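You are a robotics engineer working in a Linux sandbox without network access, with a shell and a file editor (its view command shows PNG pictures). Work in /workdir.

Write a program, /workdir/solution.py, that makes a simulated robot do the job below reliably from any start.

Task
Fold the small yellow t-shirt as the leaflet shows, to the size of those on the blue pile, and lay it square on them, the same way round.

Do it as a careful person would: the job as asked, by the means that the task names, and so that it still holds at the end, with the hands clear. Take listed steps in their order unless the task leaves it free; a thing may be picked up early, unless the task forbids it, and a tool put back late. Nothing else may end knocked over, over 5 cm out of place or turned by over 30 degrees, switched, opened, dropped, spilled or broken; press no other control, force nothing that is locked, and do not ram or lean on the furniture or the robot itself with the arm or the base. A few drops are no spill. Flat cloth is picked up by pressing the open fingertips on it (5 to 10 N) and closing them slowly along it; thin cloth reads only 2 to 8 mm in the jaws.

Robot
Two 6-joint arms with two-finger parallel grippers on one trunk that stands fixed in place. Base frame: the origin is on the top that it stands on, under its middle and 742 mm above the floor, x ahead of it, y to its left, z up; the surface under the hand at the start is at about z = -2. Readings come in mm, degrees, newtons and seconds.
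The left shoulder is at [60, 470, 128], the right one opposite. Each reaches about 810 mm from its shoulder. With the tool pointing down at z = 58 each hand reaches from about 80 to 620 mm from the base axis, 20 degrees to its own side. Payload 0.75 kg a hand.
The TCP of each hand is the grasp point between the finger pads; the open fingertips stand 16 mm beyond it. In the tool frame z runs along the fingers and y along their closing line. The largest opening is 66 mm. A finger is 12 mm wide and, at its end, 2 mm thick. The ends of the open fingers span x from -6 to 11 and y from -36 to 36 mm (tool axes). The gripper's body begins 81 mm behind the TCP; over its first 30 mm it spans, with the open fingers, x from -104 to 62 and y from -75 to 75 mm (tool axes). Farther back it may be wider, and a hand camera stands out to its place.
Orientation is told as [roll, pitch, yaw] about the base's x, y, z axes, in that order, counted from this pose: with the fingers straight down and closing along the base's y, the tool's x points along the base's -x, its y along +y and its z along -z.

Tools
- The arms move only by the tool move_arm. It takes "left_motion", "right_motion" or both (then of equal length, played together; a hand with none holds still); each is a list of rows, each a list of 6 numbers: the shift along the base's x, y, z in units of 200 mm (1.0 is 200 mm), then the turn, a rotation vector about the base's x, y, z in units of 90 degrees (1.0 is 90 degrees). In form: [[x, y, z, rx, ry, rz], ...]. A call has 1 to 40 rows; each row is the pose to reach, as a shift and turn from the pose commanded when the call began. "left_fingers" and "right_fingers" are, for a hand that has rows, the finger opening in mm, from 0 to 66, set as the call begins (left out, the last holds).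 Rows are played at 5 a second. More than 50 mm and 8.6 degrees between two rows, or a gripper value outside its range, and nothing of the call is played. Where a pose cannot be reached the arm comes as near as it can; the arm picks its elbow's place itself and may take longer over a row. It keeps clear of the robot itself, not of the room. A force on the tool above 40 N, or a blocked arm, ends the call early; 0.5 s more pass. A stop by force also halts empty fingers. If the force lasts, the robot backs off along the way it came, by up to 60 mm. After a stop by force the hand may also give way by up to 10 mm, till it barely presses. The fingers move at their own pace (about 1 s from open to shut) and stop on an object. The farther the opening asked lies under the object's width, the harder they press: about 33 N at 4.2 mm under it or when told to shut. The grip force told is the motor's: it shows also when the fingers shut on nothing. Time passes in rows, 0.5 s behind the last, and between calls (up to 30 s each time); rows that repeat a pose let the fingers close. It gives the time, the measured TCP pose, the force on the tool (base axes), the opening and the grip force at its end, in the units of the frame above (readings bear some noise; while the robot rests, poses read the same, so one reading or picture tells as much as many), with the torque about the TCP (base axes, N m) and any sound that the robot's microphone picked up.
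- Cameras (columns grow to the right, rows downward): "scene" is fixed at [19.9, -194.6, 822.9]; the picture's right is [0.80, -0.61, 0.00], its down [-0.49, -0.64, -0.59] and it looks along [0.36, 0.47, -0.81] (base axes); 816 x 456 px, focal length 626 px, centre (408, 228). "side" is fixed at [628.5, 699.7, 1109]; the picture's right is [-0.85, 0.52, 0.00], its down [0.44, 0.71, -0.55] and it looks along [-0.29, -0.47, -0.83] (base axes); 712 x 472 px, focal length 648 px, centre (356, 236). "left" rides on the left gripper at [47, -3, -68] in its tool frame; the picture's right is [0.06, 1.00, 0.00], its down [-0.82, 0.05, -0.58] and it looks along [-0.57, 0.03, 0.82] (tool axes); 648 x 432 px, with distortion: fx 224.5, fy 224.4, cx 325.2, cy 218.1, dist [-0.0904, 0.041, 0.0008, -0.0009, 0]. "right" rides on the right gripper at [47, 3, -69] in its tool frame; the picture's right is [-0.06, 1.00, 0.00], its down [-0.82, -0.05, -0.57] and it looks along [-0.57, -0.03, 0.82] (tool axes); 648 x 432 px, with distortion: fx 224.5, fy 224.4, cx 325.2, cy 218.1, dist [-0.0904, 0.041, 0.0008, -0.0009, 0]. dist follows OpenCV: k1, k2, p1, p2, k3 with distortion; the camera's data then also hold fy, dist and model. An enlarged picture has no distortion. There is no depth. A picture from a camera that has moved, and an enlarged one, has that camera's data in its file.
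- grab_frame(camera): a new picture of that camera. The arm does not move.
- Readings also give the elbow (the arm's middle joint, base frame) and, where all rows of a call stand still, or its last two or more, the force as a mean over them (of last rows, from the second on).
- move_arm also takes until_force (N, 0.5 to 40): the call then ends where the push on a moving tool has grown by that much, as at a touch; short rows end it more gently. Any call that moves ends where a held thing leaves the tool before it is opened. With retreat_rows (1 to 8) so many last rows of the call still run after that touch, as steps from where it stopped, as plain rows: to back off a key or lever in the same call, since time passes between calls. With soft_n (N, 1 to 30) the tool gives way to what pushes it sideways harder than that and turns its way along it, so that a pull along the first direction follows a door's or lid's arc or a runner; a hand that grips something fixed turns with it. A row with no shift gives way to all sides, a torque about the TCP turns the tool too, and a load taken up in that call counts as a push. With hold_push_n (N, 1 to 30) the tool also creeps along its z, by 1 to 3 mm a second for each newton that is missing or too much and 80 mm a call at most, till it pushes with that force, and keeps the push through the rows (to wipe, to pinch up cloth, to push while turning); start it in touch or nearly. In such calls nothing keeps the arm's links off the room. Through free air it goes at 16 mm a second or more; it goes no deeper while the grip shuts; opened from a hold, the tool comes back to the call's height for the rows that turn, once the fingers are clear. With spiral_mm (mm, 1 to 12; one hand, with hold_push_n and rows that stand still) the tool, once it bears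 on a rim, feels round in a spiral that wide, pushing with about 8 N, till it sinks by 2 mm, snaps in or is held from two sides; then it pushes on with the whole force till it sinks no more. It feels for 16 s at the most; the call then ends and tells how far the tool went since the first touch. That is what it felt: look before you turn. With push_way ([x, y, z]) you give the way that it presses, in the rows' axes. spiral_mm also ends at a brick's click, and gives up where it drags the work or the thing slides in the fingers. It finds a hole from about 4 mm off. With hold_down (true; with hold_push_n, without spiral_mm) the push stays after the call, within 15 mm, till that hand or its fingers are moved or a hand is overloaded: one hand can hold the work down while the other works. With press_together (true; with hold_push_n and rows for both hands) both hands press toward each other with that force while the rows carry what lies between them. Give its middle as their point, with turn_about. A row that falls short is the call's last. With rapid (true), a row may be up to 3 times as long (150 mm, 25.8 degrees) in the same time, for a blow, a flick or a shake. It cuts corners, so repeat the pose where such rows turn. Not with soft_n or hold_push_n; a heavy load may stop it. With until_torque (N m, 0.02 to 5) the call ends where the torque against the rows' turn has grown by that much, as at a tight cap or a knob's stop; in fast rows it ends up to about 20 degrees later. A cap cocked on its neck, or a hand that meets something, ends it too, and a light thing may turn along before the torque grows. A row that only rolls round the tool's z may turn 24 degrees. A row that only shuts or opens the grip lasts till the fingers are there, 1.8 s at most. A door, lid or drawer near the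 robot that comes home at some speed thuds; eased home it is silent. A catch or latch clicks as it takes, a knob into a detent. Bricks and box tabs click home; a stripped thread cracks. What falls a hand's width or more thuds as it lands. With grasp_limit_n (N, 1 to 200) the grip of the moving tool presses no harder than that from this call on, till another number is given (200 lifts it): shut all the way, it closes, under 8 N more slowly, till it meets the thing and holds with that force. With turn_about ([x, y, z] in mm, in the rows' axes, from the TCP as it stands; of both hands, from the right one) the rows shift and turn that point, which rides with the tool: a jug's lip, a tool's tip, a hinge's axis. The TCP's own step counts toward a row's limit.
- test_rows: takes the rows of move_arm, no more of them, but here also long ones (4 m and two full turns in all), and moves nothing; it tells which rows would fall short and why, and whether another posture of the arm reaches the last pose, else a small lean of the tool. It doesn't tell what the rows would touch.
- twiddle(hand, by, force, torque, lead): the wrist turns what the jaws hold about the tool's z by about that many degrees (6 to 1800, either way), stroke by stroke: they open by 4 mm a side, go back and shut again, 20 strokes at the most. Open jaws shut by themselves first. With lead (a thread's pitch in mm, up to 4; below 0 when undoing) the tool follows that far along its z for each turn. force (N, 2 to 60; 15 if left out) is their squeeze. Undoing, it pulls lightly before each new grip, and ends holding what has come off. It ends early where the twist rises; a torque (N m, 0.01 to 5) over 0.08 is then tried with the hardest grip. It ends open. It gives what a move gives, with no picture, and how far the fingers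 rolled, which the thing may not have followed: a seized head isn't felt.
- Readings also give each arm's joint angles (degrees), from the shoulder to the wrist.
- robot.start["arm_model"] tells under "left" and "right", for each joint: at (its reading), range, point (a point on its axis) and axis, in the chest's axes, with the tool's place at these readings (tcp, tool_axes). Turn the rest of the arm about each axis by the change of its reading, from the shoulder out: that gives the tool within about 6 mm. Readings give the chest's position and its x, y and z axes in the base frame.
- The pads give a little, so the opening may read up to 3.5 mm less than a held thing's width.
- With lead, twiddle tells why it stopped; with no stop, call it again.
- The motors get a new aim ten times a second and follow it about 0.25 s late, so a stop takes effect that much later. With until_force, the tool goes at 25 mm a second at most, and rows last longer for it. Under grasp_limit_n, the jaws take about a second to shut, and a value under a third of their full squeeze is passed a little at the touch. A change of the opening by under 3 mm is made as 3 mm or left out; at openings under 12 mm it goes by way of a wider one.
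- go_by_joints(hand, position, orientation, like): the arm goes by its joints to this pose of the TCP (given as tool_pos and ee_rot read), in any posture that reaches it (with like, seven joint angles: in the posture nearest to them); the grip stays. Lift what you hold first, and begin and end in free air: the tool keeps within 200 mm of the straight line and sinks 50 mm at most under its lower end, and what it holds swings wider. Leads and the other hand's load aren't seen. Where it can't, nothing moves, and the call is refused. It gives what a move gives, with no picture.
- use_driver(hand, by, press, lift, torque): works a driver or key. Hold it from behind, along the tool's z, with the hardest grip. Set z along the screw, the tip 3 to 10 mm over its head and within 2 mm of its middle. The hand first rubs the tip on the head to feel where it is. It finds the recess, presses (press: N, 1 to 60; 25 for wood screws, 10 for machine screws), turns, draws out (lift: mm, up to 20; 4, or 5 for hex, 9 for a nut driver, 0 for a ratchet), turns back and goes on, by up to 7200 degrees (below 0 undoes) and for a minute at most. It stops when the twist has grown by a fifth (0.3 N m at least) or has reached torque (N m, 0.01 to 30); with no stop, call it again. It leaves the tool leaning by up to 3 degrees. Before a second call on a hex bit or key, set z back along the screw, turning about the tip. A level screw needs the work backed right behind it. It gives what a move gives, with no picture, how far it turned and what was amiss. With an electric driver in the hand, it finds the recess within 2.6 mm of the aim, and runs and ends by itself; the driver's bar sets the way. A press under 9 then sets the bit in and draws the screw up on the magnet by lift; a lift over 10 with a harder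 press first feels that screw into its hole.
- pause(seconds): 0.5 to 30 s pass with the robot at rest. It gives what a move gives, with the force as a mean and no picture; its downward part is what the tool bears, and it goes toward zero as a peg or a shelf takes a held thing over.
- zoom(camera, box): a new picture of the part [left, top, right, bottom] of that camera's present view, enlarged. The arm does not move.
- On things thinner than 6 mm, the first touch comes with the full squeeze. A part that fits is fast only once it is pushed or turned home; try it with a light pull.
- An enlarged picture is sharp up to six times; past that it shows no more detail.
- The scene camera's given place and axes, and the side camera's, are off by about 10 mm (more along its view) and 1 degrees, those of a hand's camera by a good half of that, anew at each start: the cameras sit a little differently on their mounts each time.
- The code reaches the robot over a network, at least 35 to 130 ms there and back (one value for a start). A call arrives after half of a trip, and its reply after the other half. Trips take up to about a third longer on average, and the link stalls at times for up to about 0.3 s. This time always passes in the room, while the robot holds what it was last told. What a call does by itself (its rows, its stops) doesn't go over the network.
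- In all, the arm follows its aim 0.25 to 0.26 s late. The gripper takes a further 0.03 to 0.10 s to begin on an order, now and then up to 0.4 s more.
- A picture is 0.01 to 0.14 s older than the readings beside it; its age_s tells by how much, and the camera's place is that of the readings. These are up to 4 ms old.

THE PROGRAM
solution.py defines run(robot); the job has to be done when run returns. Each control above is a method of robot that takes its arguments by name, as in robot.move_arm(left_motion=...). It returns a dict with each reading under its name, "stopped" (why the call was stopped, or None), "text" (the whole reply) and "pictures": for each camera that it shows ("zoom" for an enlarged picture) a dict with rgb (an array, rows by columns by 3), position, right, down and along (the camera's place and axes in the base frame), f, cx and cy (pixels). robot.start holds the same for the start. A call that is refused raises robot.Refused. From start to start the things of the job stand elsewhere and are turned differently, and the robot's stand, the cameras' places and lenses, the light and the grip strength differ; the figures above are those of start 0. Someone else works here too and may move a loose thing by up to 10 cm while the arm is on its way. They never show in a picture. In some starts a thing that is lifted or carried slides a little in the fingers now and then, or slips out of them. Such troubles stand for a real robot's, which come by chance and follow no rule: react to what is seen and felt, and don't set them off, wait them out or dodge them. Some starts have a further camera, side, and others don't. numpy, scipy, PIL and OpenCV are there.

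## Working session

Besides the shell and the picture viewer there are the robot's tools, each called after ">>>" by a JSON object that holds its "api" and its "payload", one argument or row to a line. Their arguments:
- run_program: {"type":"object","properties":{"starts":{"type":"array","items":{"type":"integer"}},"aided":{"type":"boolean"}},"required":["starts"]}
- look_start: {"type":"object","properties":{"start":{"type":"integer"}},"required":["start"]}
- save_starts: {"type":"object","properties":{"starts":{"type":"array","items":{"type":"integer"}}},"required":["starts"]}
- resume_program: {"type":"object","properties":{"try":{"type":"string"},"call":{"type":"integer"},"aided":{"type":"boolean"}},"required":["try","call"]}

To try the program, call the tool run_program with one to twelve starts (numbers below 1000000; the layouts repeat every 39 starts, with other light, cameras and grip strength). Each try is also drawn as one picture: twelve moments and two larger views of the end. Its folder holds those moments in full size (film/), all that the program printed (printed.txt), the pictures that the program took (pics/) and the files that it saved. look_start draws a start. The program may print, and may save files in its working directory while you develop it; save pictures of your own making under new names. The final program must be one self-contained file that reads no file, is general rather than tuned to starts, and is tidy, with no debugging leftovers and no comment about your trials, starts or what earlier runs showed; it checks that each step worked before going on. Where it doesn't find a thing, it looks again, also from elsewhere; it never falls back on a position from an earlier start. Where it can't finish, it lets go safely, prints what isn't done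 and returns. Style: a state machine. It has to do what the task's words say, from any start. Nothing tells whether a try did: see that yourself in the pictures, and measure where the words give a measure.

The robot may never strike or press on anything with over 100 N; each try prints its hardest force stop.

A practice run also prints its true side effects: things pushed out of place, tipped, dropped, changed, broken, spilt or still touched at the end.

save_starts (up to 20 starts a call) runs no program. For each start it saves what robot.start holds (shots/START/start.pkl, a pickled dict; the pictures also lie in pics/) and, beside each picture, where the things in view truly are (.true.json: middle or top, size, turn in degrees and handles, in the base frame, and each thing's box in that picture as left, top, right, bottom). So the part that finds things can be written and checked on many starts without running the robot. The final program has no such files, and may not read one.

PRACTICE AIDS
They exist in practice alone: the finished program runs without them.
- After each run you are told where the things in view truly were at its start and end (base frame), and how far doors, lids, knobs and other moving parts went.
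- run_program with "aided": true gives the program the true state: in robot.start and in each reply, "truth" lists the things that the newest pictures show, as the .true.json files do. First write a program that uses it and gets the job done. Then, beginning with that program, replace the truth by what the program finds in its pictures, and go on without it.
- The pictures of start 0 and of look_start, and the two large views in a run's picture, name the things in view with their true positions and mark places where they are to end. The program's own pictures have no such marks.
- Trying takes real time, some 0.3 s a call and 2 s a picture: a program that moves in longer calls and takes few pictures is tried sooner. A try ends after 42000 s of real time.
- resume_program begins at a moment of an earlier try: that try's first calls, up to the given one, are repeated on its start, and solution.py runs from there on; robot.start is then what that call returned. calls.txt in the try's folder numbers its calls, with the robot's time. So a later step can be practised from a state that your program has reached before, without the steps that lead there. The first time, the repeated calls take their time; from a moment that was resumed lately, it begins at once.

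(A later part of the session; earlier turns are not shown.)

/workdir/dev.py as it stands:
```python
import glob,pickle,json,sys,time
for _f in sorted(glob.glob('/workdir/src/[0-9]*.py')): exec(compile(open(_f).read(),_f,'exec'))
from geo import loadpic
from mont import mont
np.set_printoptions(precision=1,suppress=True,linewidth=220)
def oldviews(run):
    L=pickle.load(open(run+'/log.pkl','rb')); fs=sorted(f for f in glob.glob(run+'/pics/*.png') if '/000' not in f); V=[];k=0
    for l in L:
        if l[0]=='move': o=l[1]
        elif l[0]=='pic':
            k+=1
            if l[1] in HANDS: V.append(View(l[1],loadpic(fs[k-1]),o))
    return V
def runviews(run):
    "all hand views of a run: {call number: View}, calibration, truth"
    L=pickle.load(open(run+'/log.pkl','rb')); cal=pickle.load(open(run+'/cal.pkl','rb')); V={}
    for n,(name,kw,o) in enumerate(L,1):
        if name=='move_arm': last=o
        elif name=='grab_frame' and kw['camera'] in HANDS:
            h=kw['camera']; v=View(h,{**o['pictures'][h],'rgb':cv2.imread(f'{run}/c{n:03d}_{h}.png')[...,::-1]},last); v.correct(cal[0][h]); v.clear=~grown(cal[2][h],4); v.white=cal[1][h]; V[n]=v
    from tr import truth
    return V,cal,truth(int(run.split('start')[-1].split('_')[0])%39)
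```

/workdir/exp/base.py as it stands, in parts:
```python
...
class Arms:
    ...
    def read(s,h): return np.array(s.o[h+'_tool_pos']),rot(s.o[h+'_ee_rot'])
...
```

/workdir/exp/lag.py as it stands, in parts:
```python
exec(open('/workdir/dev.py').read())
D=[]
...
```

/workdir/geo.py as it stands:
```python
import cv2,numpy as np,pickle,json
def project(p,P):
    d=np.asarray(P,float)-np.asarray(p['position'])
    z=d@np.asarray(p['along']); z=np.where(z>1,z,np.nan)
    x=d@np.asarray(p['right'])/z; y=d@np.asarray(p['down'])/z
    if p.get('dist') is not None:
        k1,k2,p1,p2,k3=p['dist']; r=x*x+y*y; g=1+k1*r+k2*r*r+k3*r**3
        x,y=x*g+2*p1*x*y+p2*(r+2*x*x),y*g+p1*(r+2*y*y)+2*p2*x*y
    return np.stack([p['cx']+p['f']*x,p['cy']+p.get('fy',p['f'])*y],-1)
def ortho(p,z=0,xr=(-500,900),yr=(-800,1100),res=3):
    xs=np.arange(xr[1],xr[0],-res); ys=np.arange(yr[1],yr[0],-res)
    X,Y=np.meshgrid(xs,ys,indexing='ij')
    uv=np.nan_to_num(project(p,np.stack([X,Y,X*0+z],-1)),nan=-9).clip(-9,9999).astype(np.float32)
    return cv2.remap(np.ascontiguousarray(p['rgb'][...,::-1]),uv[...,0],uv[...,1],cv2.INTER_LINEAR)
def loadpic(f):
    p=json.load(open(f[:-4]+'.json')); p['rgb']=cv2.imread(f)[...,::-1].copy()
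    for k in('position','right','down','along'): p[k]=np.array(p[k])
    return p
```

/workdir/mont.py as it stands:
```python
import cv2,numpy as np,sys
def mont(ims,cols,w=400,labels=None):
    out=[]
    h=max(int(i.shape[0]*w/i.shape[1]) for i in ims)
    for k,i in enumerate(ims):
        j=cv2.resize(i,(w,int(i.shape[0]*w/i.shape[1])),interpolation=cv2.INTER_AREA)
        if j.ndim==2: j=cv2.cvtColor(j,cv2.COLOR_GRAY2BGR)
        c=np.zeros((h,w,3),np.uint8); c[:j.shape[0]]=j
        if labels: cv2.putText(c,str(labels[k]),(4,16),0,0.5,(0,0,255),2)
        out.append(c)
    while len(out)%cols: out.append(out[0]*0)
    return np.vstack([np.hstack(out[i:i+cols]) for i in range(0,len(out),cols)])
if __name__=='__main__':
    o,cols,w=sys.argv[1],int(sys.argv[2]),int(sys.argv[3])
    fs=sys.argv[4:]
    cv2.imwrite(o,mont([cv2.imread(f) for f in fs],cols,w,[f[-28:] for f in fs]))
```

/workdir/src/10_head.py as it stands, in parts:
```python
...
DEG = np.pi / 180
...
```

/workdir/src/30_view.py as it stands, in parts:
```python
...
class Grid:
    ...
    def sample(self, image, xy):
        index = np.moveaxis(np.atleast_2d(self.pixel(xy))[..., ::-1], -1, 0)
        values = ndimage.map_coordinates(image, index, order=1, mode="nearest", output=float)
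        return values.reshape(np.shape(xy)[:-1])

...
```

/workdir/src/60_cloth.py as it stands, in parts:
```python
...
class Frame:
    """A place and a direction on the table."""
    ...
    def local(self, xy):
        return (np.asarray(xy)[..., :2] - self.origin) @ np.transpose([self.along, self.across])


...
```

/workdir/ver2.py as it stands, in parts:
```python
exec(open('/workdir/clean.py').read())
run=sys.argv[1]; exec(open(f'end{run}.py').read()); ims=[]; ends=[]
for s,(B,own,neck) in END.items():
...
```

```bash
cd /workdir && for s in 535689 713254 326287 243658 43183; do echo "== $s"; wc -c runs/043_start$s/printed.txt; cat runs/043_start$s/printed.txt; ls -la --time-style=full-iso runs/043_start$s | tail -2; done; for s in 282200 305494 397023 321720 712655 371752 592996; do ls -la --time-style=full-iso runs/043_start$s/film.png; done; python3 -c "
import cv2;print(cv2.imread('runs/043_start282200/film.png').shape)"; free -g; nproc
```

```text
== 535689
0 runs/043_start535689/printed.txt
-rw-r--r--   1 agent agent      0 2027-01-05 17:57:33.038480243 +0000 printed.txt
-rw-r--r--   1 agent agent 118712 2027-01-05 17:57:32.589275844 +0000 solution.py
== 713254
0 runs/043_start713254/printed.txt
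-rw-r--r--   1 agent agent      0 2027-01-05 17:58:01.948413882 +0000 printed.txt
-rw-r--r--   1 agent agent 118712 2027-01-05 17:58:01.603652728 +0000 solution.py
== 326287
0 runs/043_start326287/printed.txt
-rw-r--r--   1 agent agent      0 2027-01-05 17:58:00.624984053 +0000 printed.txt
-rw-r--r--   1 agent agent 118712 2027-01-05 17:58:00.144966125 +0000 solution.py
== 243658
0 runs/043_start243658/printed.txt
-rw-r--r--   1 agent agent      0 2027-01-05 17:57:33.919615956 +0000 printed.txt
-rw-r--r--   1 agent agent 118712 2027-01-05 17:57:33.430157577 +0000 solution.py
== 43183
0 runs/043_start43183/printed.txt
-rw-r--r--   1 agent agent      0 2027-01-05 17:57:33.552427839 +0000 printed.txt
-rw-r--r--   1 agent agent 118712 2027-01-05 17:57:33.169777809 +0000 solution.py
-rw-r--r-- 1 agent agent 1447834 1970-01-01 00:00:00.000000000 +0000 runs/043_start282200/film.png
-rw-r--r-- 1 agent agent 1422924 1970-01-01 00:00:00.000000000 +0000 runs/043_start305494/film.png
-rw-r--r-- 1 agent agent 1449792 1970-01-01 00:00:00.000000000 +0000 runs/043_start397023/film.png
-rw-r--r-- 1 agent agent 1371133 1970-01-01 00:00:00.000000000 +0000 runs/043_start321720/film.png
-rw-r--r-- 1 agent agent 1421772 1970-01-01 00:00:00.000000000 +0000 runs/043_start712655/film.png
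-rw-r--r-- 1 agent agent 1434418 1970-01-01 00:00:00.000000000 +0000 runs/043_start371752/film.png
-rw-r--r-- 1 agent agent 1443828 1970-01-01 00:00:00.000000000 +0000 runs/043_start592996/film.png
(1000, 1280, 3)
               total        used        free      shared  buff/cache   available
Mem:               3           0           0           0           3           3
Swap:              0           0           0
2
```

View /workdir/runs/043_start305494/film.png

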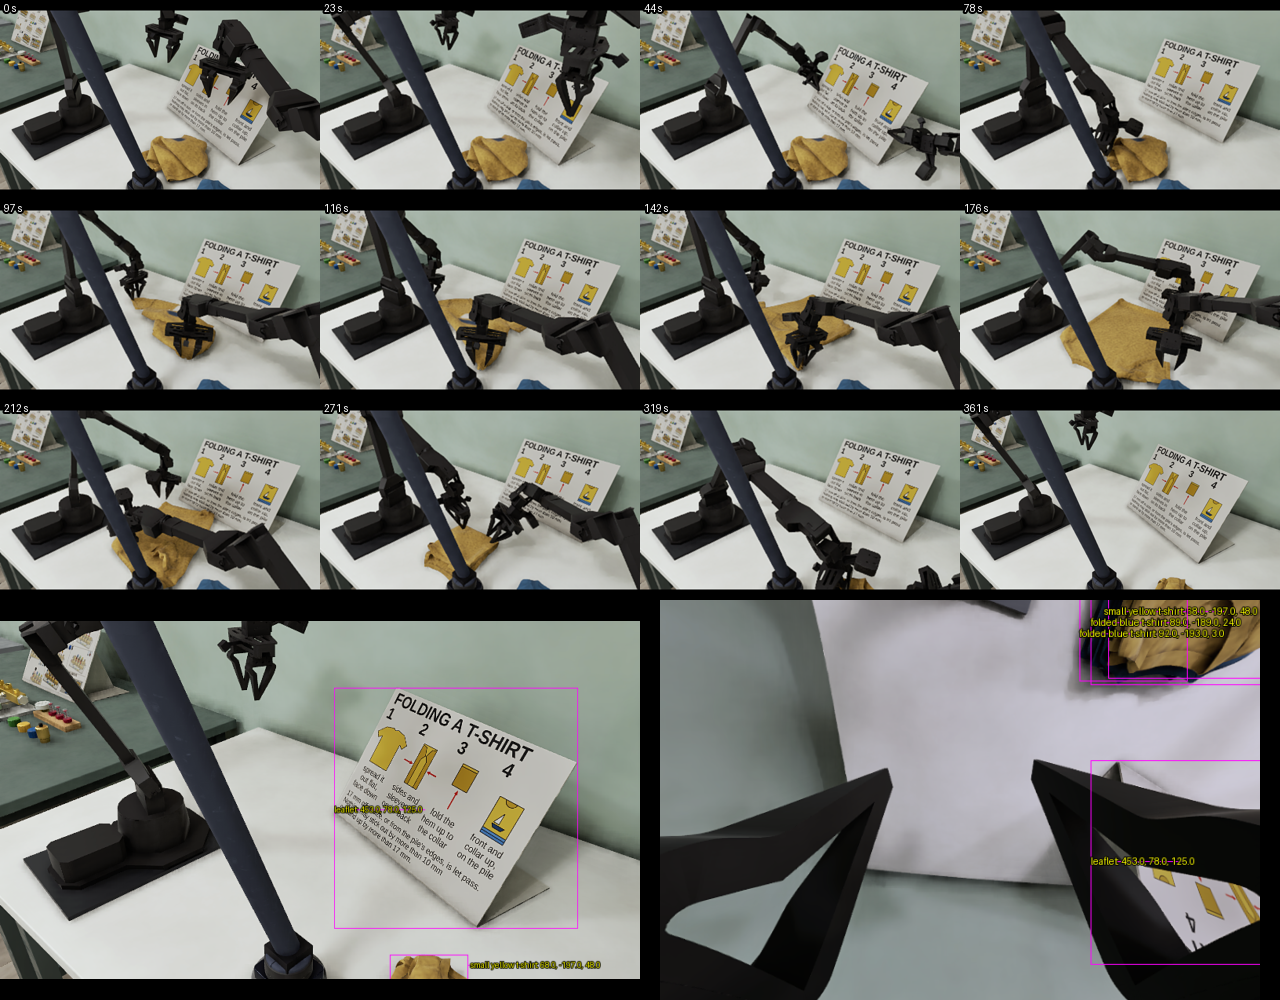

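```bash
cd /workdir && cat > end043.py <<'EOF'
END={282200:([222,-238,25,-114],[[330,-246,52],[307,-302,53],[249,-213,51],[238,-230,43]],[298,-278,42]),
305494:([89,-189,24,-77],[[151,-129,42],[182,-210,41],[78,-153,63],[79,-153,52]],[179,-180,37]),
397023:([318,-133,27,-77],[[400,-78,50],[421,-153,49],[348,-151,46],[270,-73,50]],[399,-134,43]),
321720:([193,184,23,114],[[141,95,42],[105,173,45],[213,148,60],[175,234,44]],[125,152,45]),
712655:([280,-120,28,-74],[[355,-80,47],[378,-123,48],[283,-74,64],[275,-60,48]],[359,-80,50]),
371752:([123,-211,24,-83],[[194,-147,44],[213,-241,43],[111,-176,54],[110,-193,39]],[203,-196,43]),
592996:([107,-246,26,-86],[[186,-147,36],[185,-270,50],[93,-236,45],[109,-270,41]],[194,-233,38])}
EOF
cat > /tmp/t.py <<'EOF'
exec(open('/workdir/dev.py').read())
for run in ('041','043'):
    exec(open(f'end{run}.py').read())
    for s,(B,own,neck) in END.items():
        F=Frame(B[:2],(B[3]+90)*DEG); top=B[2]+10.5
        print(run,s,'neck',np.int_([*F.local(neck),neck[2]-top]),'own',np.int_(np.c_[F.local(own),np.array(own)[:,2]-top]).tolist())
I=[]
for s in END:
    im=cv2.imread(f'runs/043_start{s}/film.png')[600:].copy(); cv2.putText(im,str(s),(3,18),0,.7,(0,0,255),2); I.append(im)
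I=[i for k,i in enumerate(I) if k!=1]
cv2.imwrite('v/e043a.png',np.vstack(I[:3])); cv2.imwrite('v/e043b.png',np.vstack(I[3:]))
EOF
python3 /tmp/t.py
```

```text
041 144264 neck [90 12  4] own [[80, 76, 13], [86, -37, 7], [20, 52, 16], [-1, 54, 9]]
041 396318 neck [75  3 18] own [[81, 81, 3], [96, -1, 9], [25, -5, 15], [-56, 53, 11]]
041 679957 neck [86 -6 12] own [[85, 53, 15], [94, -44, 10], [20, -11, 4], [-31, 94, 12]]
041 624131 neck [83  8  5] own [[101, 34, 8], [77, -19, 9], [45, -33, 15], [4, 32, 4]]
041 594756 neck [91 -9  7] own [[86, 32, 8], [96, -42, 7], [35, 16, 4], [-30, 70, 18]]
041 324445 neck [99  4  2] own [[87, 56, 6], [91, -40, 8], [-12, 13, 4], [19, 55, 13]]
041 277864 neck [93 -4 12] own [[93, 46, 8], [94, -24, 14], [16, 35, 13], [-7, 4, 4]]
041 50534 neck [96 -5 10] own [[85, 28, 9], [101, -29, 14], [-2, -57, 22], [36, -7, 5]]
041 482140 neck [ 91 -14   8] own [[106, 34, 6], [83, -22, 11], [18, -42, 9], [13, 26, 16]]
041 426606 neck [99  7  2] own [[84, 41, 13], [88, -22, 9], [38, -32, 9], [-4, 43, 9]]
041 648101 neck [96 -7  2] own [[83, 37, 13], [97, -48, 7], [26, 16, 7], [-26, 53, 30]]
041 364347 neck [64  2 11] own [[72, 79, 13], [94, -30, 14], [9, 7, 13], [-29, 0, 4]]
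043 282200 neck [85 -5  6] own [[101, 36, 16], [103, -23, 17], [14, 33, 15], [11, 13, 7]]
043 305494 neck [ 89 -11   2] own [[73, 44, 7], [85, -41, 6], [-2, 37, 28], [-1, 37, 17]]
043 397023 neck [ 78 -19   5] own [[92, 35, 12], [95, -42, 11], [25, -24, 8], [-33, 69, 12]]
043 321720 neck [75  1 11] own [[83, 60, 8], [84, -25, 11], [-3, 41, 26], [-3, -52, 10]]
043 712655 neck [86 16 11] own [[83, 17, 8], [93, -29, 9], [15, 43, 25], [11, 59, 9]]
043 371752 neck [81  5  8] own [[78, 54, 9], [85, -40, 8], [-7, 36, 19], [-10, 19, 4]]
043 592996 neck [87  6  1] own [[85, 93, 0], [76, -29, 13], [-13, 10, 8], [0, -24, 4]]
```

View /workdir/v/e043a.png

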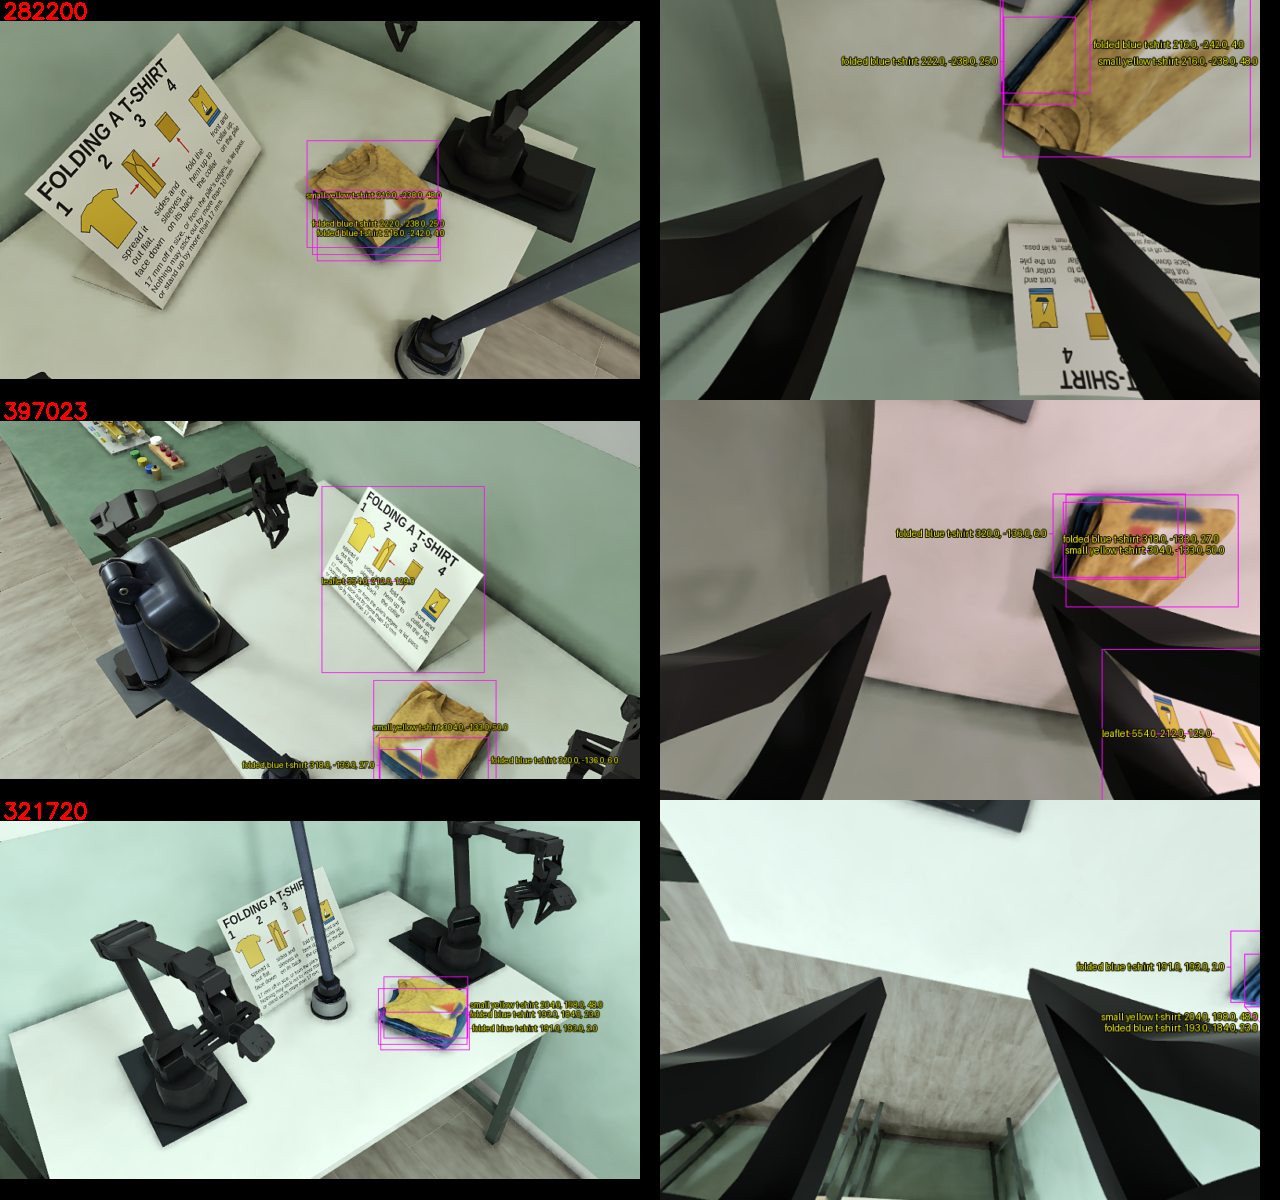

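View /workdir/v/e043b.png

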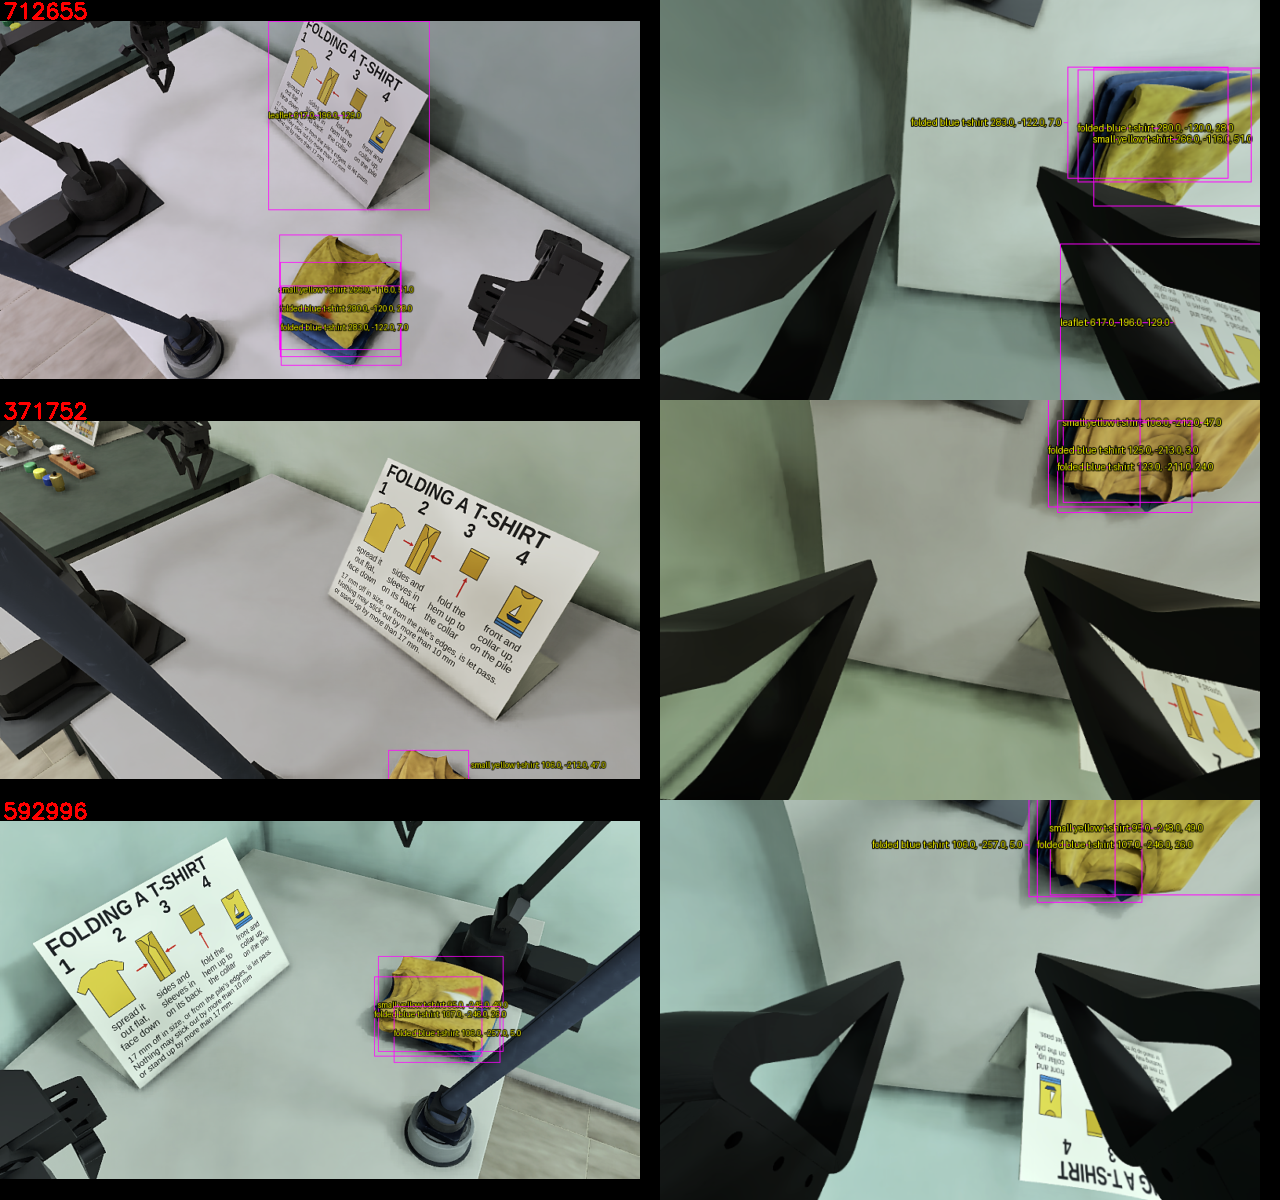

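```bash
cd /workdir && ls -ld --time-style=full-iso runs/043_* runs/041_*; ls -l --time-style=full-iso runs/043_*/printed.txt runs/041_*/printed.txt; uptime; python3 -c "
import random
lost=[s%39 for s in (535689,713254,326287,243658,43183)]
done=[s%39 for s in (282200,305494,397023,321720,712655,371752,592996)]
L=lost+random.sample([l for l in range(39) if l not in lost+done],7); print(lost,done,L)
print([random.randrange(300,20000)*39+l for l in L])"
```

```text
drwxr-xr-x 2 agent agent 4096 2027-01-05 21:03:54.072353488 +0000 runs/041_start144264
drwxr-xr-x 2 agent agent 4096 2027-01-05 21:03:54.072353488 +0000 runs/041_start277864
drwxr-xr-x 2 agent agent 4096 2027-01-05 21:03:54.072353488 +0000 runs/041_start324445
drwxr-xr-x 2 agent agent 4096 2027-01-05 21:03:54.072353488 +0000 runs/041_start364347
drwxr-xr-x 2 agent agent 4096 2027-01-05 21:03:54.076353488 +0000 runs/041_start396318
drwxr-xr-x 2 agent agent 4096 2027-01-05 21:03:54.068353487 +0000 runs/041_start426606
drwxr-xr-x 2 agent agent 4096 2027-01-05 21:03:54.076353488 +0000 runs/041_start482140
drwxr-xr-x 2 agent agent 4096 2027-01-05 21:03:54.072353488 +0000 runs/041_start50534
drwxr-xr-x 2 agent agent 4096 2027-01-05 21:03:54.076353488 +0000 runs/041_start594756
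drwxr-xr-x 2 agent agent 4096 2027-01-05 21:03:54.076353488 +0000 runs/041_start624131
drwxr-xr-x 2 agent agent 4096 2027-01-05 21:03:54.076353488 +0000 runs/041_start648101
drwxr-xr-x 2 agent agent 4096 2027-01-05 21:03:54.076353488 +0000 runs/041_start679957
drwxr-xr-x 2 agent agent 4096 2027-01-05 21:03:54.032353486 +0000 runs/043_start243658
drwxr-xr-x 2 agent agent 4096 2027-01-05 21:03:54.096353488 +0000 runs/043_start282200
drwxr-xr-x 2 agent agent 4096 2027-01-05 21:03:54.088353488 +0000 runs/043_start305494
drwxr-xr-x 2 agent agent 4096 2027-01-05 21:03:54.084353488 +0000 runs/043_start321720
drwxr-xr-x 2 agent agent 4096 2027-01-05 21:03:54.032353486 +0000 runs/043_start326287
drwxr-xr-x 2 agent agent 4096 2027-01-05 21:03:54.088353488 +0000 runs/043_start371752
drwxr-xr-x 2 agent agent 4096 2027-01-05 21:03:54.096353488 +0000 runs/043_start397023
drwxr-xr-x 2 agent agent 4096 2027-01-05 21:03:54.036353486 +0000 runs/043_start43183
drwxr-xr-x 2 agent agent 4096 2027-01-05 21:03:54.036353486 +0000 runs/043_start535689
drwxr-xr-x 2 agent agent 4096 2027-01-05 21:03:54.092353488 +0000 runs/043_start592996
drwxr-xr-x 2 agent agent 4096 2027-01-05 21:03:54.084353488 +0000 runs/043_start712655
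drwxr-xr-x 2 agent agent 4096 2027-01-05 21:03:54.036353486 +0000 runs/043_start713254
-rw-r--r-- 1 agent agent  35 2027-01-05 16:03:10.898734663 +0000 runs/041_start144264/printed.txt
-rw-r--r-- 1 agent agent  35 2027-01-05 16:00:54.100649828 +0000 runs/041_start277864/printed.txt
-rw-r--r-- 1 agent agent  35 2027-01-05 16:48:48.640785562 +0000 runs/041_start324445/printed.txt
-rw-r--r-- 1 agent agent  35 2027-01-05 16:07:59.117788772 +0000 runs/041_start364347/printed.txt
-rw-r--r-- 1 agent agent 231 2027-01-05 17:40:46.290051003 +0000 runs/041_start396318/printed.txt
-rw-r--r-- 1 agent agent  35 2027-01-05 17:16:57.161721769 +0000 runs/041_start426606/printed.txt
-rw-r--r-- 1 agent agent  35 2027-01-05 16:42:34.080280403 +0000 runs/041_start482140/printed.txt
-rw-r--r-- 1 agent agent 126 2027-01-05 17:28:21.801471640 +0000 runs/041_start50534/printed.txt
-rw-r--r-- 1 agent agent  35 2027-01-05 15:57:58.673717572 +0000 runs/041_start594756/printed.txt
-rw-r--r-- 1 agent agent  35 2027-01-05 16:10:55.816676907 +0000 runs/041_start624131/printed.txt
-rw-r--r-- 1 agent agent  35 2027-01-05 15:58:19.958485899 +0000 runs/041_start648101/printed.txt
-rw-r--r-- 1 agent agent  35 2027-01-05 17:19:27.209989458 +0000 runs/041_start679957/printed.txt
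-rw-r--r-- 1 agent agent   0 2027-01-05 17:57:33.919615956 +0000 runs/043_start243658/printed.txt
-rw-r--r-- 1 agent agent  35 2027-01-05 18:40:46.885106737 +0000 runs/043_start282200/printed.txt
-rw-r--r-- 1 agent agent  35 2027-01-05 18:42:07.257110579 +0000 runs/043_start305494/printed.txt
-rw-r--r-- 1 agent agent  35 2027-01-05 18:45:47.777121121 +0000 runs/043_start321720/printed.txt
-rw-r--r-- 1 agent agent   0 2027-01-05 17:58:00.624984053 +0000 runs/043_start326287/printed.txt
-rw-r--r-- 1 agent agent  35 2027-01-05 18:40:53.237107040 +0000 runs/043_start371752/printed.txt
-rw-r--r-- 1 agent agent  35 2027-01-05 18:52:51.913981765 +0000 runs/043_start397023/printed.txt
-rw-r--r-- 1 agent agent   0 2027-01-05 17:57:33.552427839 +0000 runs/043_start43183/printed.txt
-rw-r--r-- 1 agent agent   0 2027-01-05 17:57:33.038480243 +0000 runs/043_start535689/printed.txt
-rw-r--r-- 1 agent agent  35 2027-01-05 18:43:49.065584849 +0000 runs/043_start592996/printed.txt
-rw-r--r-- 1 agent agent  35 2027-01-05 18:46:59.865124567 +0000 runs/043_start712655/printed.txt
-rw-r--r-- 1 agent agent   0 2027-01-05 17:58:01.948413882 +0000 runs/043_start713254/printed.txt
 21:13:24 up 21 min,  0 users,  load average: 0.16, 0.23, 0.22
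[24, 22, 13, 25, 10] [35, 7, 3, 9, 8, 4, 1] [24, 22, 13, 25, 10, 21, 31, 33, 16, 11, 20, 14]
[467088, 76930, 653887, 324856, 435562, 766098, 359260, 633081, 751663, 526277, 204536, 234833]
```

>>> {"api": "run_program", "payload": {
  "starts": [467088,76930,653887,324856,435562,766098,359260,633081,751663,526277,204536,234833]
}}

```text
start 467088: the program ran to its end; ended at 368 s after 252 calls; force stops 0; side effects: none; picture: runs/044_start467088/film.png
truly, at the start (base frame, mm): small yellow t-shirt middle [140.0, 145.0, 21.0], its own corners (two of the hem, then the upper outer ends) [[86.0, 130.0, 2.0], [145.0, 150.0, 0.0], [163.0, 79.0, 0.0], [114.0, 266.0, 0.0]], the middle of its top edge [191.0, 173.0, 1.0], 22% lying open
truly, at the end (base frame, mm): small yellow t-shirt middle [46.0, -196.0, 54.0], its own corners (two of the hem, then the upper outer ends) [[155.0, -163.0, 54.0], [139.0, -263.0, 52.0], [39.0, -209.0, 52.0], [35.0, -129.0, 49.0]], the middle of its top edge [145.0, -221.0, 47.0], 27% lying open; folded blue t-shirt middle [52.0, -196.0, 30.0], turned -98.0 degrees; folded blue t-shirt middle [50.0, -209.0, 9.0], turned -100.0 degrees
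The shirt lies folded on the pile.

start 76930: the program ran to its end; ended at 2016 s after 1207 calls; force stops 0; side effects: none; picture: runs/044_start76930/film.png
truly, at the start (base frame, mm): small yellow t-shirt middle [285.0, -15.0, 14.0], its own corners (two of the hem, then the upper outer ends) [[230.0, -24.0, -4.0], [291.0, -11.0, -6.0], [300.0, -84.0, -6.0], [273.0, 107.0, -6.0]], the middle of its top edge [339.0, 7.0, -5.0], 22% lying open; folded blue t-shirt middle [173.0, -243.0, 24.0], turned -121.0 degrees; folded blue t-shirt middle [166.0, -244.0, 3.0], turned -123.0 degrees; leaflet middle [575.0, -11.0, 125.0], turned -114.0 degrees
truly, at the end (base frame, mm): small yellow t-shirt middle [170.0, -234.0, 49.0], its own corners (two of the hem, then the upper outer ends) [[281.0, -271.0, 40.0], [223.0, -315.0, 46.0], [150.0, -231.0, 52.0], [183.0, -220.0, 61.0]], the middle of its top edge [261.0, -282.0, 40.0], 25% lying open; folded blue t-shirt middle [177.0, -241.0, 24.0], turned -119.0 degrees; folded blue t-shirt middle [170.0, -243.0, 3.0], turned -122.0 degrees
The shirt lies folded on the pile.

start 653887: the program ran to its end; ended at 267 s after 177 calls; force stops 0; side effects: none; picture: runs/044_start653887/film.png
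truly, at the start (base frame, mm): small yellow t-shirt middle [206.0, 150.0, 12.0], its own corners (two of the hem, then the upper outer ends) [[157.0, 123.0, -7.0], [209.0, 156.0, -8.0], [243.0, 90.0, -9.0], [153.0, 261.0, -8.0]], the middle of its top edge [249.0, 188.0, -8.0], 22% lying open; folded blue t-shirt middle [250.0, -193.0, 21.0], turned -92.0 degrees; folded blue t-shirt middle [248.0, -203.0, 0.0], turned -95.0 degrees; leaflet middle [642.0, 74.0, 123.0], turned -85.0 degrees
truly, at the end (base frame, mm): small yellow t-shirt middle [241.0, -191.0, 45.0], its own corners (two of the hem, then the upper outer ends) [[345.0, -165.0, 42.0], [346.0, -234.0, 43.0], [243.0, -206.0, 44.0], [260.0, -190.0, 36.0]], the middle of its top edge [341.0, -208.0, 45.0], 26% lying open; folded blue t-shirt middle [250.0, -193.0, 21.0], turned -93.0 degrees; folded blue t-shirt middle [248.0, -203.0, 0.0], turned -95.0 degrees
The shirt lies folded on the pile.

start 324856: the program ran to its end; ended at 335 s after 221 calls; force stops 0; side effects: none; picture: runs/044_start324856/film.png
truly, at the start (base frame, mm): small yellow t-shirt middle [235.0, 50.0, 15.0], its own corners (two of the hem, then the upper outer ends) [[181.0, 35.0, -4.0], [240.0, 55.0, -5.0], [258.0, -17.0, -6.0], [210.0, 170.0, -5.0]], the middle of its top edge [286.0, 77.0, -5.0], 22% lying open; leaflet middle [527.0, 52.0, 126.0], turned -100.0 degrees; folded blue t-shirt middle [67.0, -225.0, 24.0], turned -70.0 degrees; folded blue t-shirt middle [70.0, -227.0, 3.0], turned -72.0 degrees
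truly, at the end (base frame, mm): small yellow t-shirt middle [57.0, -230.0, 48.0], its own corners (two of the hem, then the upper outer ends) [[134.0, -175.0, 44.0], [166.0, -225.0, 45.0], [98.0, -263.0, 44.0], [33.0, -171.0, 48.0]], the middle of its top edge [149.0, -186.0, 48.0], 25% lying open; folded blue t-shirt middle [67.0, -226.0, 24.0], turned -70.0 degrees; folded blue t-shirt middle [70.0, -227.0, 3.0], turned -72.0 degrees
The shirt lies folded on the pile.

start 435562: the program ran to its end; ended at 418 s after 293 calls; force stops 0; side effects: none; picture: runs/044_start435562/film.png
truly, at the start (base frame, mm): small yellow t-shirt middle [186.0, 46.0, 19.0], its own corners (two of the hem, then the upper outer ends) [[131.0, 35.0, 1.0], [191.0, 51.0, -1.0], [204.0, -22.0, -1.0], [169.0, 168.0, -1.0]], the middle of its top edge [238.0, 70.0, 0.0], 22% lying open; leaflet middle [491.0, 193.0, 130.0], turned -68.0 degrees; folded blue t-shirt middle [42.0, -217.0, 29.0], turned -101.0 degrees; folded blue t-shirt middle [38.0, -226.0, 8.0], turned -104.0 degrees
truly, at the end (base frame, mm): small yellow t-shirt middle [33.0, -215.0, 52.0], its own corners (two of the hem, then the upper outer ends) [[150.0, -180.0, 52.0], [105.0, -259.0, 52.0], [22.0, -236.0, 47.0], [24.0, -181.0, 44.0]], the middle of its top edge [127.0, -218.0, 45.0], 26% lying open; leaflet middle [489.0, 196.0, 130.0], turned -69.0 degrees; folded blue t-shirt middle [42.0, -217.0, 29.0], turned -102.0 degrees; folded blue t-shirt middle [38.0, -226.0, 8.0], turned -104.0 degrees
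The shirt lies folded on the pile.

start 766098: the program ran to its end; ended at 739 s after 487 calls; force stops 0; side effects: none; picture: runs/044_start766098/film.png
truly, at the start (base frame, mm): small yellow t-shirt middle [275.0, 84.0, 13.0], its own corners (two of the hem, then the upper outer ends) [[224.0, 62.0, -6.0], [279.0, 90.0, -8.0], [307.0, 21.0, -8.0], [233.0, 200.0, -8.0]], the middle of its top edge [322.0, 118.0, -7.0], 22% lying open; folded blue t-shirt middle [263.0, -245.0, 22.0], turned -99.0 degrees; folded blue t-shirt middle [260.0, -257.0, 1.0], turned -102.0 degrees; leaflet middle [556.0, 101.0, 123.0], turned -86.0 degrees
truly, at the end (base frame, mm): small yellow t-shirt middle [254.0, -246.0, 46.0], its own corners (two of the hem, then the upper outer ends) [[358.0, -233.0, 51.0], [339.0, -282.0, 50.0], [283.0, -265.0, 44.0], [262.0, -220.0, 37.0]], the middle of its top edge [346.0, -268.0, 46.0], 24% lying open; folded blue t-shirt middle [263.0, -247.0, 22.0], turned -100.0 degrees; folded blue t-shirt middle [260.0, -258.0, 1.0], turned -103.0 degrees
The shirt lies folded on the pile.

start 359260: the program ran to its end; ended at 1658 s after 1071 calls; force stops 0; side effects: none; picture: runs/044_start359260/film.png
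truly, at the start (base frame, mm): small yellow t-shirt middle [190.0, 87.0, 19.0], its own corners (two of the hem, then the upper outer ends) [[142.0, 60.0, 0.0], [194.0, 93.0, -2.0], [228.0, 28.0, -2.0], [137.0, 198.0, -2.0]], the middle of its top edge [233.0, 126.0, -1.0], 22% lying open; folded blue t-shirt middle [171.0, -151.0, 28.0], turned -96.0 degrees; folded blue t-shirt middle [169.0, -165.0, 7.0], turned -98.0 degrees; leaflet middle [574.0, 99.0, 129.0], turned -97.0 degrees
truly, at the end (base frame, mm): small yellow t-shirt middle [158.0, -145.0, 51.0], its own corners (two of the hem, then the upper outer ends) [[262.0, -135.0, 48.0], [238.0, -190.0, 47.0], [162.0, -114.0, 62.0], [155.0, -72.0, 51.0]], the middle of its top edge [257.0, -153.0, 44.0], 27% lying open; folded blue t-shirt middle [172.0, -150.0, 28.0], turned -95.0 degrees; folded blue t-shirt middle [169.0, -164.0, 7.0], turned -97.0 degrees
The shirt lies folded on the pile.

start 633081: the program ran to its end; ended at 359 s after 247 calls; force stops 0; side effects: none; picture: runs/044_start633081/film.png
truly, at the start (base frame, mm): small yellow t-shirt middle [248.0, -10.0, 21.0], its own corners (two of the hem, then the upper outer ends) [[193.0, -22.0, 2.0], [253.0, -5.0, 1.0], [267.0, -78.0, 0.0], [229.0, 111.0, 1.0]], the middle of its top edge [300.0, 14.0, 1.0], 22% lying open; leaflet middle [500.0, 145.0, 132.0], turned -84.0 degrees; folded blue t-shirt middle [45.0, -247.0, 30.0], turned -80.0 degrees; folded blue t-shirt middle [47.0, -249.0, 9.0], turned -83.0 degrees
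truly, at the end (base frame, mm): small yellow t-shirt middle [30.0, -254.0, 54.0], its own corners (two of the hem, then the upper outer ends) [[113.0, -193.0, 50.0], [117.0, -255.0, 51.0], [48.0, -215.0, 53.0], [26.0, -236.0, 45.0]], the middle of its top edge [111.0, -232.0, 49.0], 25% lying open; folded blue t-shirt middle [45.0, -248.0, 30.0], turned -81.0 degrees; leaflet middle [506.0, 148.0, 132.0], turned -83.0 degrees; folded blue t-shirt middle [47.0, -249.0, 9.0], turned -83.0 degrees
The shirt lies folded on the pile.

start 751663: the program ran to its end; ended at 1081 s after 662 calls; force stops 1, the hardest at 46 N; side effects: none; picture: runs/044_start751663/film.png
truly, at the start (base frame, mm): small yellow t-shirt middle [138.0, -112.0, 13.0], its own corners (two of the hem, then the upper outer ends) [[192.0, -101.0, -6.0], [132.0, -117.0, -7.0], [120.0, -44.0, -8.0], [154.0, -234.0, -7.0]], the middle of its top edge [85.0, -136.0, -7.0], 22% lying open; folded blue t-shirt middle [154.0, 226.0, 22.0], turned 62.0 degrees; folded blue t-shirt middle [160.0, 227.0, 1.0], turned 60.0 degrees
truly, at the end (base frame, mm): small yellow t-shirt middle [162.0, 221.0, 47.0], its own corners (two of the hem, then the upper outer ends) [[49.0, 211.0, 48.0], [136.0, 297.0, 48.0], [127.0, 212.0, 46.0], [175.0, 265.0, 45.0]], the middle of its top edge [71.0, 276.0, 43.0], 24% lying open; folded blue t-shirt middle [149.0, 229.0, 22.0], turned 61.0 degrees; folded blue t-shirt middle [162.0, 228.0, 1.0], turned 57.0 degrees
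uncurl: stopped in row 3 (left hand): the arm was blocked (arm near the robot's body); t
The shirt lies folded on the pile.

start 526277: the program ran to its end; ended at 628 s after 397 calls; force stops 0; side effects: none; picture: runs/044_start526277/film.png
truly, at the start (base frame, mm): small yellow t-shirt middle [325.0, 40.0, 16.0], its own corners (two of the hem, then the upper outer ends) [[272.0, 23.0, -3.0], [330.0, 45.0, -4.0], [350.0, -26.0, -5.0], [296.0, 160.0, -4.0]], the middle of its top edge [375.0, 69.0, -4.0], 22% lying open; folded blue t-shirt middle [206.0, -255.0, 25.0], turned -80.0 degrees; leaflet middle [609.0, -68.0, 127.0], turned -74.0 degrees; folded blue t-shirt middle [208.0, -257.0, 4.0], turned -82.0 degrees
truly, at the end (base frame, mm): small yellow t-shirt middle [194.0, -261.0, 49.0], its own corners (two of the hem, then the upper outer ends) [[282.0, -220.0, 45.0], [299.0, -270.0, 46.0], [189.0, -266.0, 57.0], [211.0, -247.0, 40.0]], the middle of its top edge [290.0, -255.0, 44.0], 26% lying open; folded blue t-shirt middle [206.0, -255.0, 25.0], turned -80.0 degrees; folded blue t-shirt middle [208.0, -257.0, 4.0], turned -82.0 degrees
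The shirt lies folded on the pile.

start 204536: the program ran to its end; ended at 394 s after 262 calls; force stops 0; side effects: none; picture: runs/044_start204536/film.png
truly, at the start (base frame, mm): small yellow t-shirt middle [204.0, 126.0, 21.0], its own corners (two of the hem, then the upper outer ends) [[151.0, 110.0, 2.0], [209.0, 131.0, 1.0], [228.0, 59.0, 1.0], [177.0, 246.0, 1.0]], the middle of its top edge [255.0, 154.0, 1.0], 22% lying open; leaflet middle [481.0, 126.0, 132.0], turned -103.0 degrees; folded blue t-shirt middle [153.0, -246.0, 31.0], turned -105.0 degrees; folded blue t-shirt middle [149.0, -252.0, 10.0], turned -107.0 degrees
truly, at the end (base frame, mm): small yellow t-shirt middle [148.0, -249.0, 55.0], its own corners (two of the hem, then the upper outer ends) [[254.0, -237.0, 51.0], [223.0, -307.0, 58.0], [170.0, -269.0, 59.0], [180.0, -243.0, 46.0]], the middle of its top edge [240.0, -261.0, 51.0], 24% lying open; folded blue t-shirt middle [153.0, -246.0, 31.0], turned -105.0 degrees; folded blue t-shirt middle [149.0, -252.0, 10.0], turned -107.0 degrees; leaflet middle [486.0, 126.0, 132.0], turned -103.0 degrees
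The shirt lies folded on the pile.

start 234833: the program ran to its end; ended at 723 s after 487 calls; force stops 0; side effects: none; picture: runs/044_start234833/film.png
truly, at the start (base frame, mm): small yellow t-shirt middle [214.0, 26.0, 20.0], its own corners (two of the hem, then the upper outer ends) [[163.0, 3.0, 1.0], [218.0, 32.0, 0.0], [247.0, -36.0, -1.0], [170.0, 142.0, 0.0]], the middle of its top edge [260.0, 62.0, 0.0], 22% lying open; leaflet middle [533.0, 58.0, 131.0], turned -76.0 degrees; folded blue t-shirt middle [159.0, -246.0, 29.0], turned -107.0 degrees; folded blue t-shirt middle [155.0, -255.0, 8.0], turned -109.0 degrees
truly, at the end (base frame, mm): small yellow t-shirt middle [150.0, -243.0, 53.0], its own corners (two of the hem, then the upper outer ends) [[265.0, -239.0, 51.0], [236.0, -298.0, 50.0], [193.0, -279.0, 53.0], [174.0, -235.0, 44.0]], the middle of its top edge [241.0, -270.0, 46.0], 25% lying open; folded blue t-shirt middle [161.0, -242.0, 29.0], turned -104.0 degrees; folded blue t-shirt middle [157.0, -253.0, 8.0], turned -107.0 degrees
The shirt lies folded on the pile.
```

>>> {"api": "save_starts", "payload": {
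  "starts": [467088,76930,653887,324856,435562,766098,359260,633081,751663,526277,204536,234833]
}}

```text
shots/467088: start.pkl, pics/000_scene.true.json, pics/000_right.true.json, pics/000_left.true.json, pics/000_side.true.json
shots/76930: start.pkl, pics/000_scene.true.json, pics/000_right.true.json, pics/000_left.true.json, pics/000_side.true.json
shots/653887: start.pkl, pics/000_scene.true.json, pics/000_right.true.json, pics/000_left.true.json, pics/000_side.true.json
shots/324856: start.pkl, pics/000_scene.true.json, pics/000_right.true.json, pics/000_left.true.json, pics/000_side.true.json
shots/435562: start.pkl, pics/000_scene.true.json, pics/000_right.true.json, pics/000_left.true.json, pics/000_side.true.json
shots/766098: start.pkl, pics/000_scene.true.json, pics/000_right.true.json, pics/000_left.true.json, pics/000_side.true.json
shots/359260: start.pkl, pics/000_scene.true.json, pics/000_right.true.json, pics/000_left.true.json, pics/000_side.true.json
shots/633081: start.pkl, pics/000_scene.true.json, pics/000_right.true.json, pics/000_left.true.json, pics/000_side.true.json
shots/751663: start.pkl, pics/000_scene.true.json, pics/000_right.true.json, pics/000_left.true.json, pics/000_side.true.json
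shots/526277: start.pkl, pics/000_scene.true.json, pics/000_right.true.json, pics/000_left.true.json, pics/000_side.true.json
shots/204536: start.pkl, pics/000_scene.true.json, pics/000_right.true.json, pics/000_left.true.json, pics/000_side.true.json
shots/234833: start.pkl, pics/000_scene.true.json, pics/000_right.true.json, pics/000_left.true.json, pics/000_side.true.json
```

```bash
cd /workdir && cmp solution.py final_042.py && cat > end044.py <<'EOF'
END={467088:([52,-196,30,-98],[[155,-163,54],[139,-263,52],[39,-209,52],[35,-129,49]],[145,-221,47]),
76930:([177,-241,24,-119],[[281,-271,40],[223,-315,46],[150,-231,52],[183,-220,61]],[261,-282,40]),
653887:([250,-193,21,-93],[[345,-165,42],[346,-234,43],[243,-206,44],[260,-190,36]],[341,-208,45]),
324856:([67,-226,24,-70],[[134,-175,44],[166,-225,45],[98,-263,44],[33,-171,48]],[149,-186,48]),
435562:([42,-217,29,-102],[[150,-180,52],[105,-259,52],[22,-236,47],[24,-181,44]],[127,-218,45]),
766098:([263,-247,22,-100],[[358,-233,51],[339,-282,50],[283,-265,44],[262,-220,37]],[346,-268,46]),
359260:([172,-150,28,-95],[[262,-135,48],[238,-190,47],[162,-114,62],[155,-72,51]],[257,-153,44]),
633081:([45,-248,30,-81],[[113,-193,50],[117,-255,51],[48,-215,53],[26,-236,45]],[111,-232,49]),
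751663:([149,229,22,61],[[49,211,48],[136,297,48],[127,212,46],[175,265,45]],[71,276,43]),
526277:([206,-255,25,-80],[[282,-220,45],[299,-270,46],[189,-266,57],[211,-247,40]],[290,-255,44]),
204536:([153,-246,31,-105],[[254,-237,51],[223,-307,58],[170,-269,59],[180,-243,46]],[240,-261,51]),
234833:([161,-242,29,-104],[[265,-239,51],[236,-298,50],[193,-279,53],[174,-235,44]],[241,-270,46])}
EOF
for d in runs/044_*; do echo $d $(ls $d/pics | wc -l) $(ls $d/film | wc -l); done; cat runs/044_start751663/printed.txt; grep -n -i "stop\|block" runs/044_start751663/calls.txt | head; head -5 runs/044_start751663/calls.txt | cut -c1-300
```

```text
runs/044_start204536 162 12
runs/044_start234833 302 12
runs/044_start324856 140 12
runs/044_start359260 544 12
runs/044_start435562 188 12
runs/044_start467088 172 12
runs/044_start526277 228 12
runs/044_start633081 156 12
runs/044_start653887 108 12
runs/044_start751663 384 12
runs/044_start766098 248 12
runs/044_start76930 630 12
uncurl: stopped in row 3 (left hand): the arm was blocked (arm near the robot's body); t
The shirt lies folded on the pile.
1 1.9 s move_arm
2 2.0 s grab_frame
3 2.1 s grab_frame
4 3.6 s move_arm
5 3.7 s grab_frame
```

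```bash
cd /workdir && python3 ver2.py 044
```

```text
467088 [254, 256, 259] None shirt 216x186 bulge 4 turn 1 corner off(seen) 9 edges vs true [ 3  0 -7 -2] neck [ 95 -11   6] own [[97, 47, 13], [95, -54, 11], [-11, -14, 11], [-26, 63, 8]] rumple 0.146
76930 [1244, 1246, 1248] [189.0, 229.0] shirt 220x171 bulge 5 turn -5 corner off(seen) 11 edges vs true [ 4 10  4 -2] neck [93  4  5] own [[105, 24, 5], [76, -42, 11], [-28, -4, 17], [-4, 21, 26]] rumple 0.144
653887 [201, 203, 205] [189.0, 229.0] shirt 207x176 bulge 2 turn 0 corner off(seen) 6 edges vs true [  3 -15   3  -5] neck [ 91 -10  13] own [[93, 32, 10], [98, -35, 11], [-6, -13, 12], [9, 3, 4]] rumple 0.135
324856 [222, 224, 226] [189.0, 229.0] shirt 208x173 bulge 3 turn 2 corner off(seen) 5 edges vs true [ 6 -7  3 -3] neck [90  9 13] own [[80, 25, 9], [93, -32, 10], [16, -45, 9], [-13, 63, 13]] rumple 0.093
435562 [299, 301, 303] [189.0, 229.0] shirt 205x179 bulge 5 turn 0 corner off(seen) 7 edges vs true [15 -7 -2 -2] neck [83 16  5] own [[97, 58, 12], [70, -27, 12], [-15, -22, 7], [-25, 31, 4]] rumple 0.120
766098 [505, 507, 509] [189.0, 229.0] shirt 215x169 bulge 4 turn 0 corner off(seen) 8 edges vs true [ 3 -7  6 -5] neck [85 -6 13] own [[91, 30, 18], [80, -21, 17], [22, -14, 11], [-5, 26, 4]] rumple 0.112
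359260 [1131, 1133, 1135] [189.0, 229.0] shirt 208x184 bulge 2 turn -2 corner off(seen) 5 edges vs true [  0 -20  -4  -4] neck [84  4  5] own [[88, 22, 9], [69, -34, 8], [-13, 34, 23], [-23, 76, 12]] rumple 0.135
633081 [251, 253, 255] [189.0, 229.0] shirt 207x181 bulge 3 turn 2 corner off(seen) 10 edges vs true [ -9 -26  -2  -1] neck [67  5  8] own [[75, 43, 9], [70, -18, 10], [8, 32, 12], [-16, 14, 4]] rumple 0.080
751663 [713, 715, 717] [189.0, 229.0] shirt 210x174 bulge 5 turn -3 corner off(seen) 6 edges vs true [ -2 -21   1  -5] neck [91 -3 10] own [[78, 64, 15], [44, -53, 15], [10, 25, 13], [-5, -44, 12]] rumple 0.089
526277 [410, 412, 414] [189.0, 229.0] shirt 212x177 bulge 1 turn 1 corner off(seen) 3 edges vs true [  2 -11   0  -7] neck [ 82 -14   8] own [[80, 21, 9], [88, -30, 10], [-18, -7, 21], [6, 7, 4]] rumple 0.115
204536 [272, 291, 293] [189.0, 229.0] shirt 182x167 bulge 9 turn 0 corner off(seen) 21 edges vs true [ 18 -17   0 -13] neck [87  8  9] own [[95, 34, 9], [83, -40, 16], [22, -17, 17], [25, 9, 4]] rumple 0.082
234833 [504, 506, 508] [189.0, 229.0] shirt 206x171 bulge 2 turn -3 corner off(seen) 8 edges vs true [ 7 -9  1 -6] neck [84 -7  6] own [[100, 28, 11], [86, -36, 10], [40, -28, 13], [10, 9, 4]] rumple 0.133
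```

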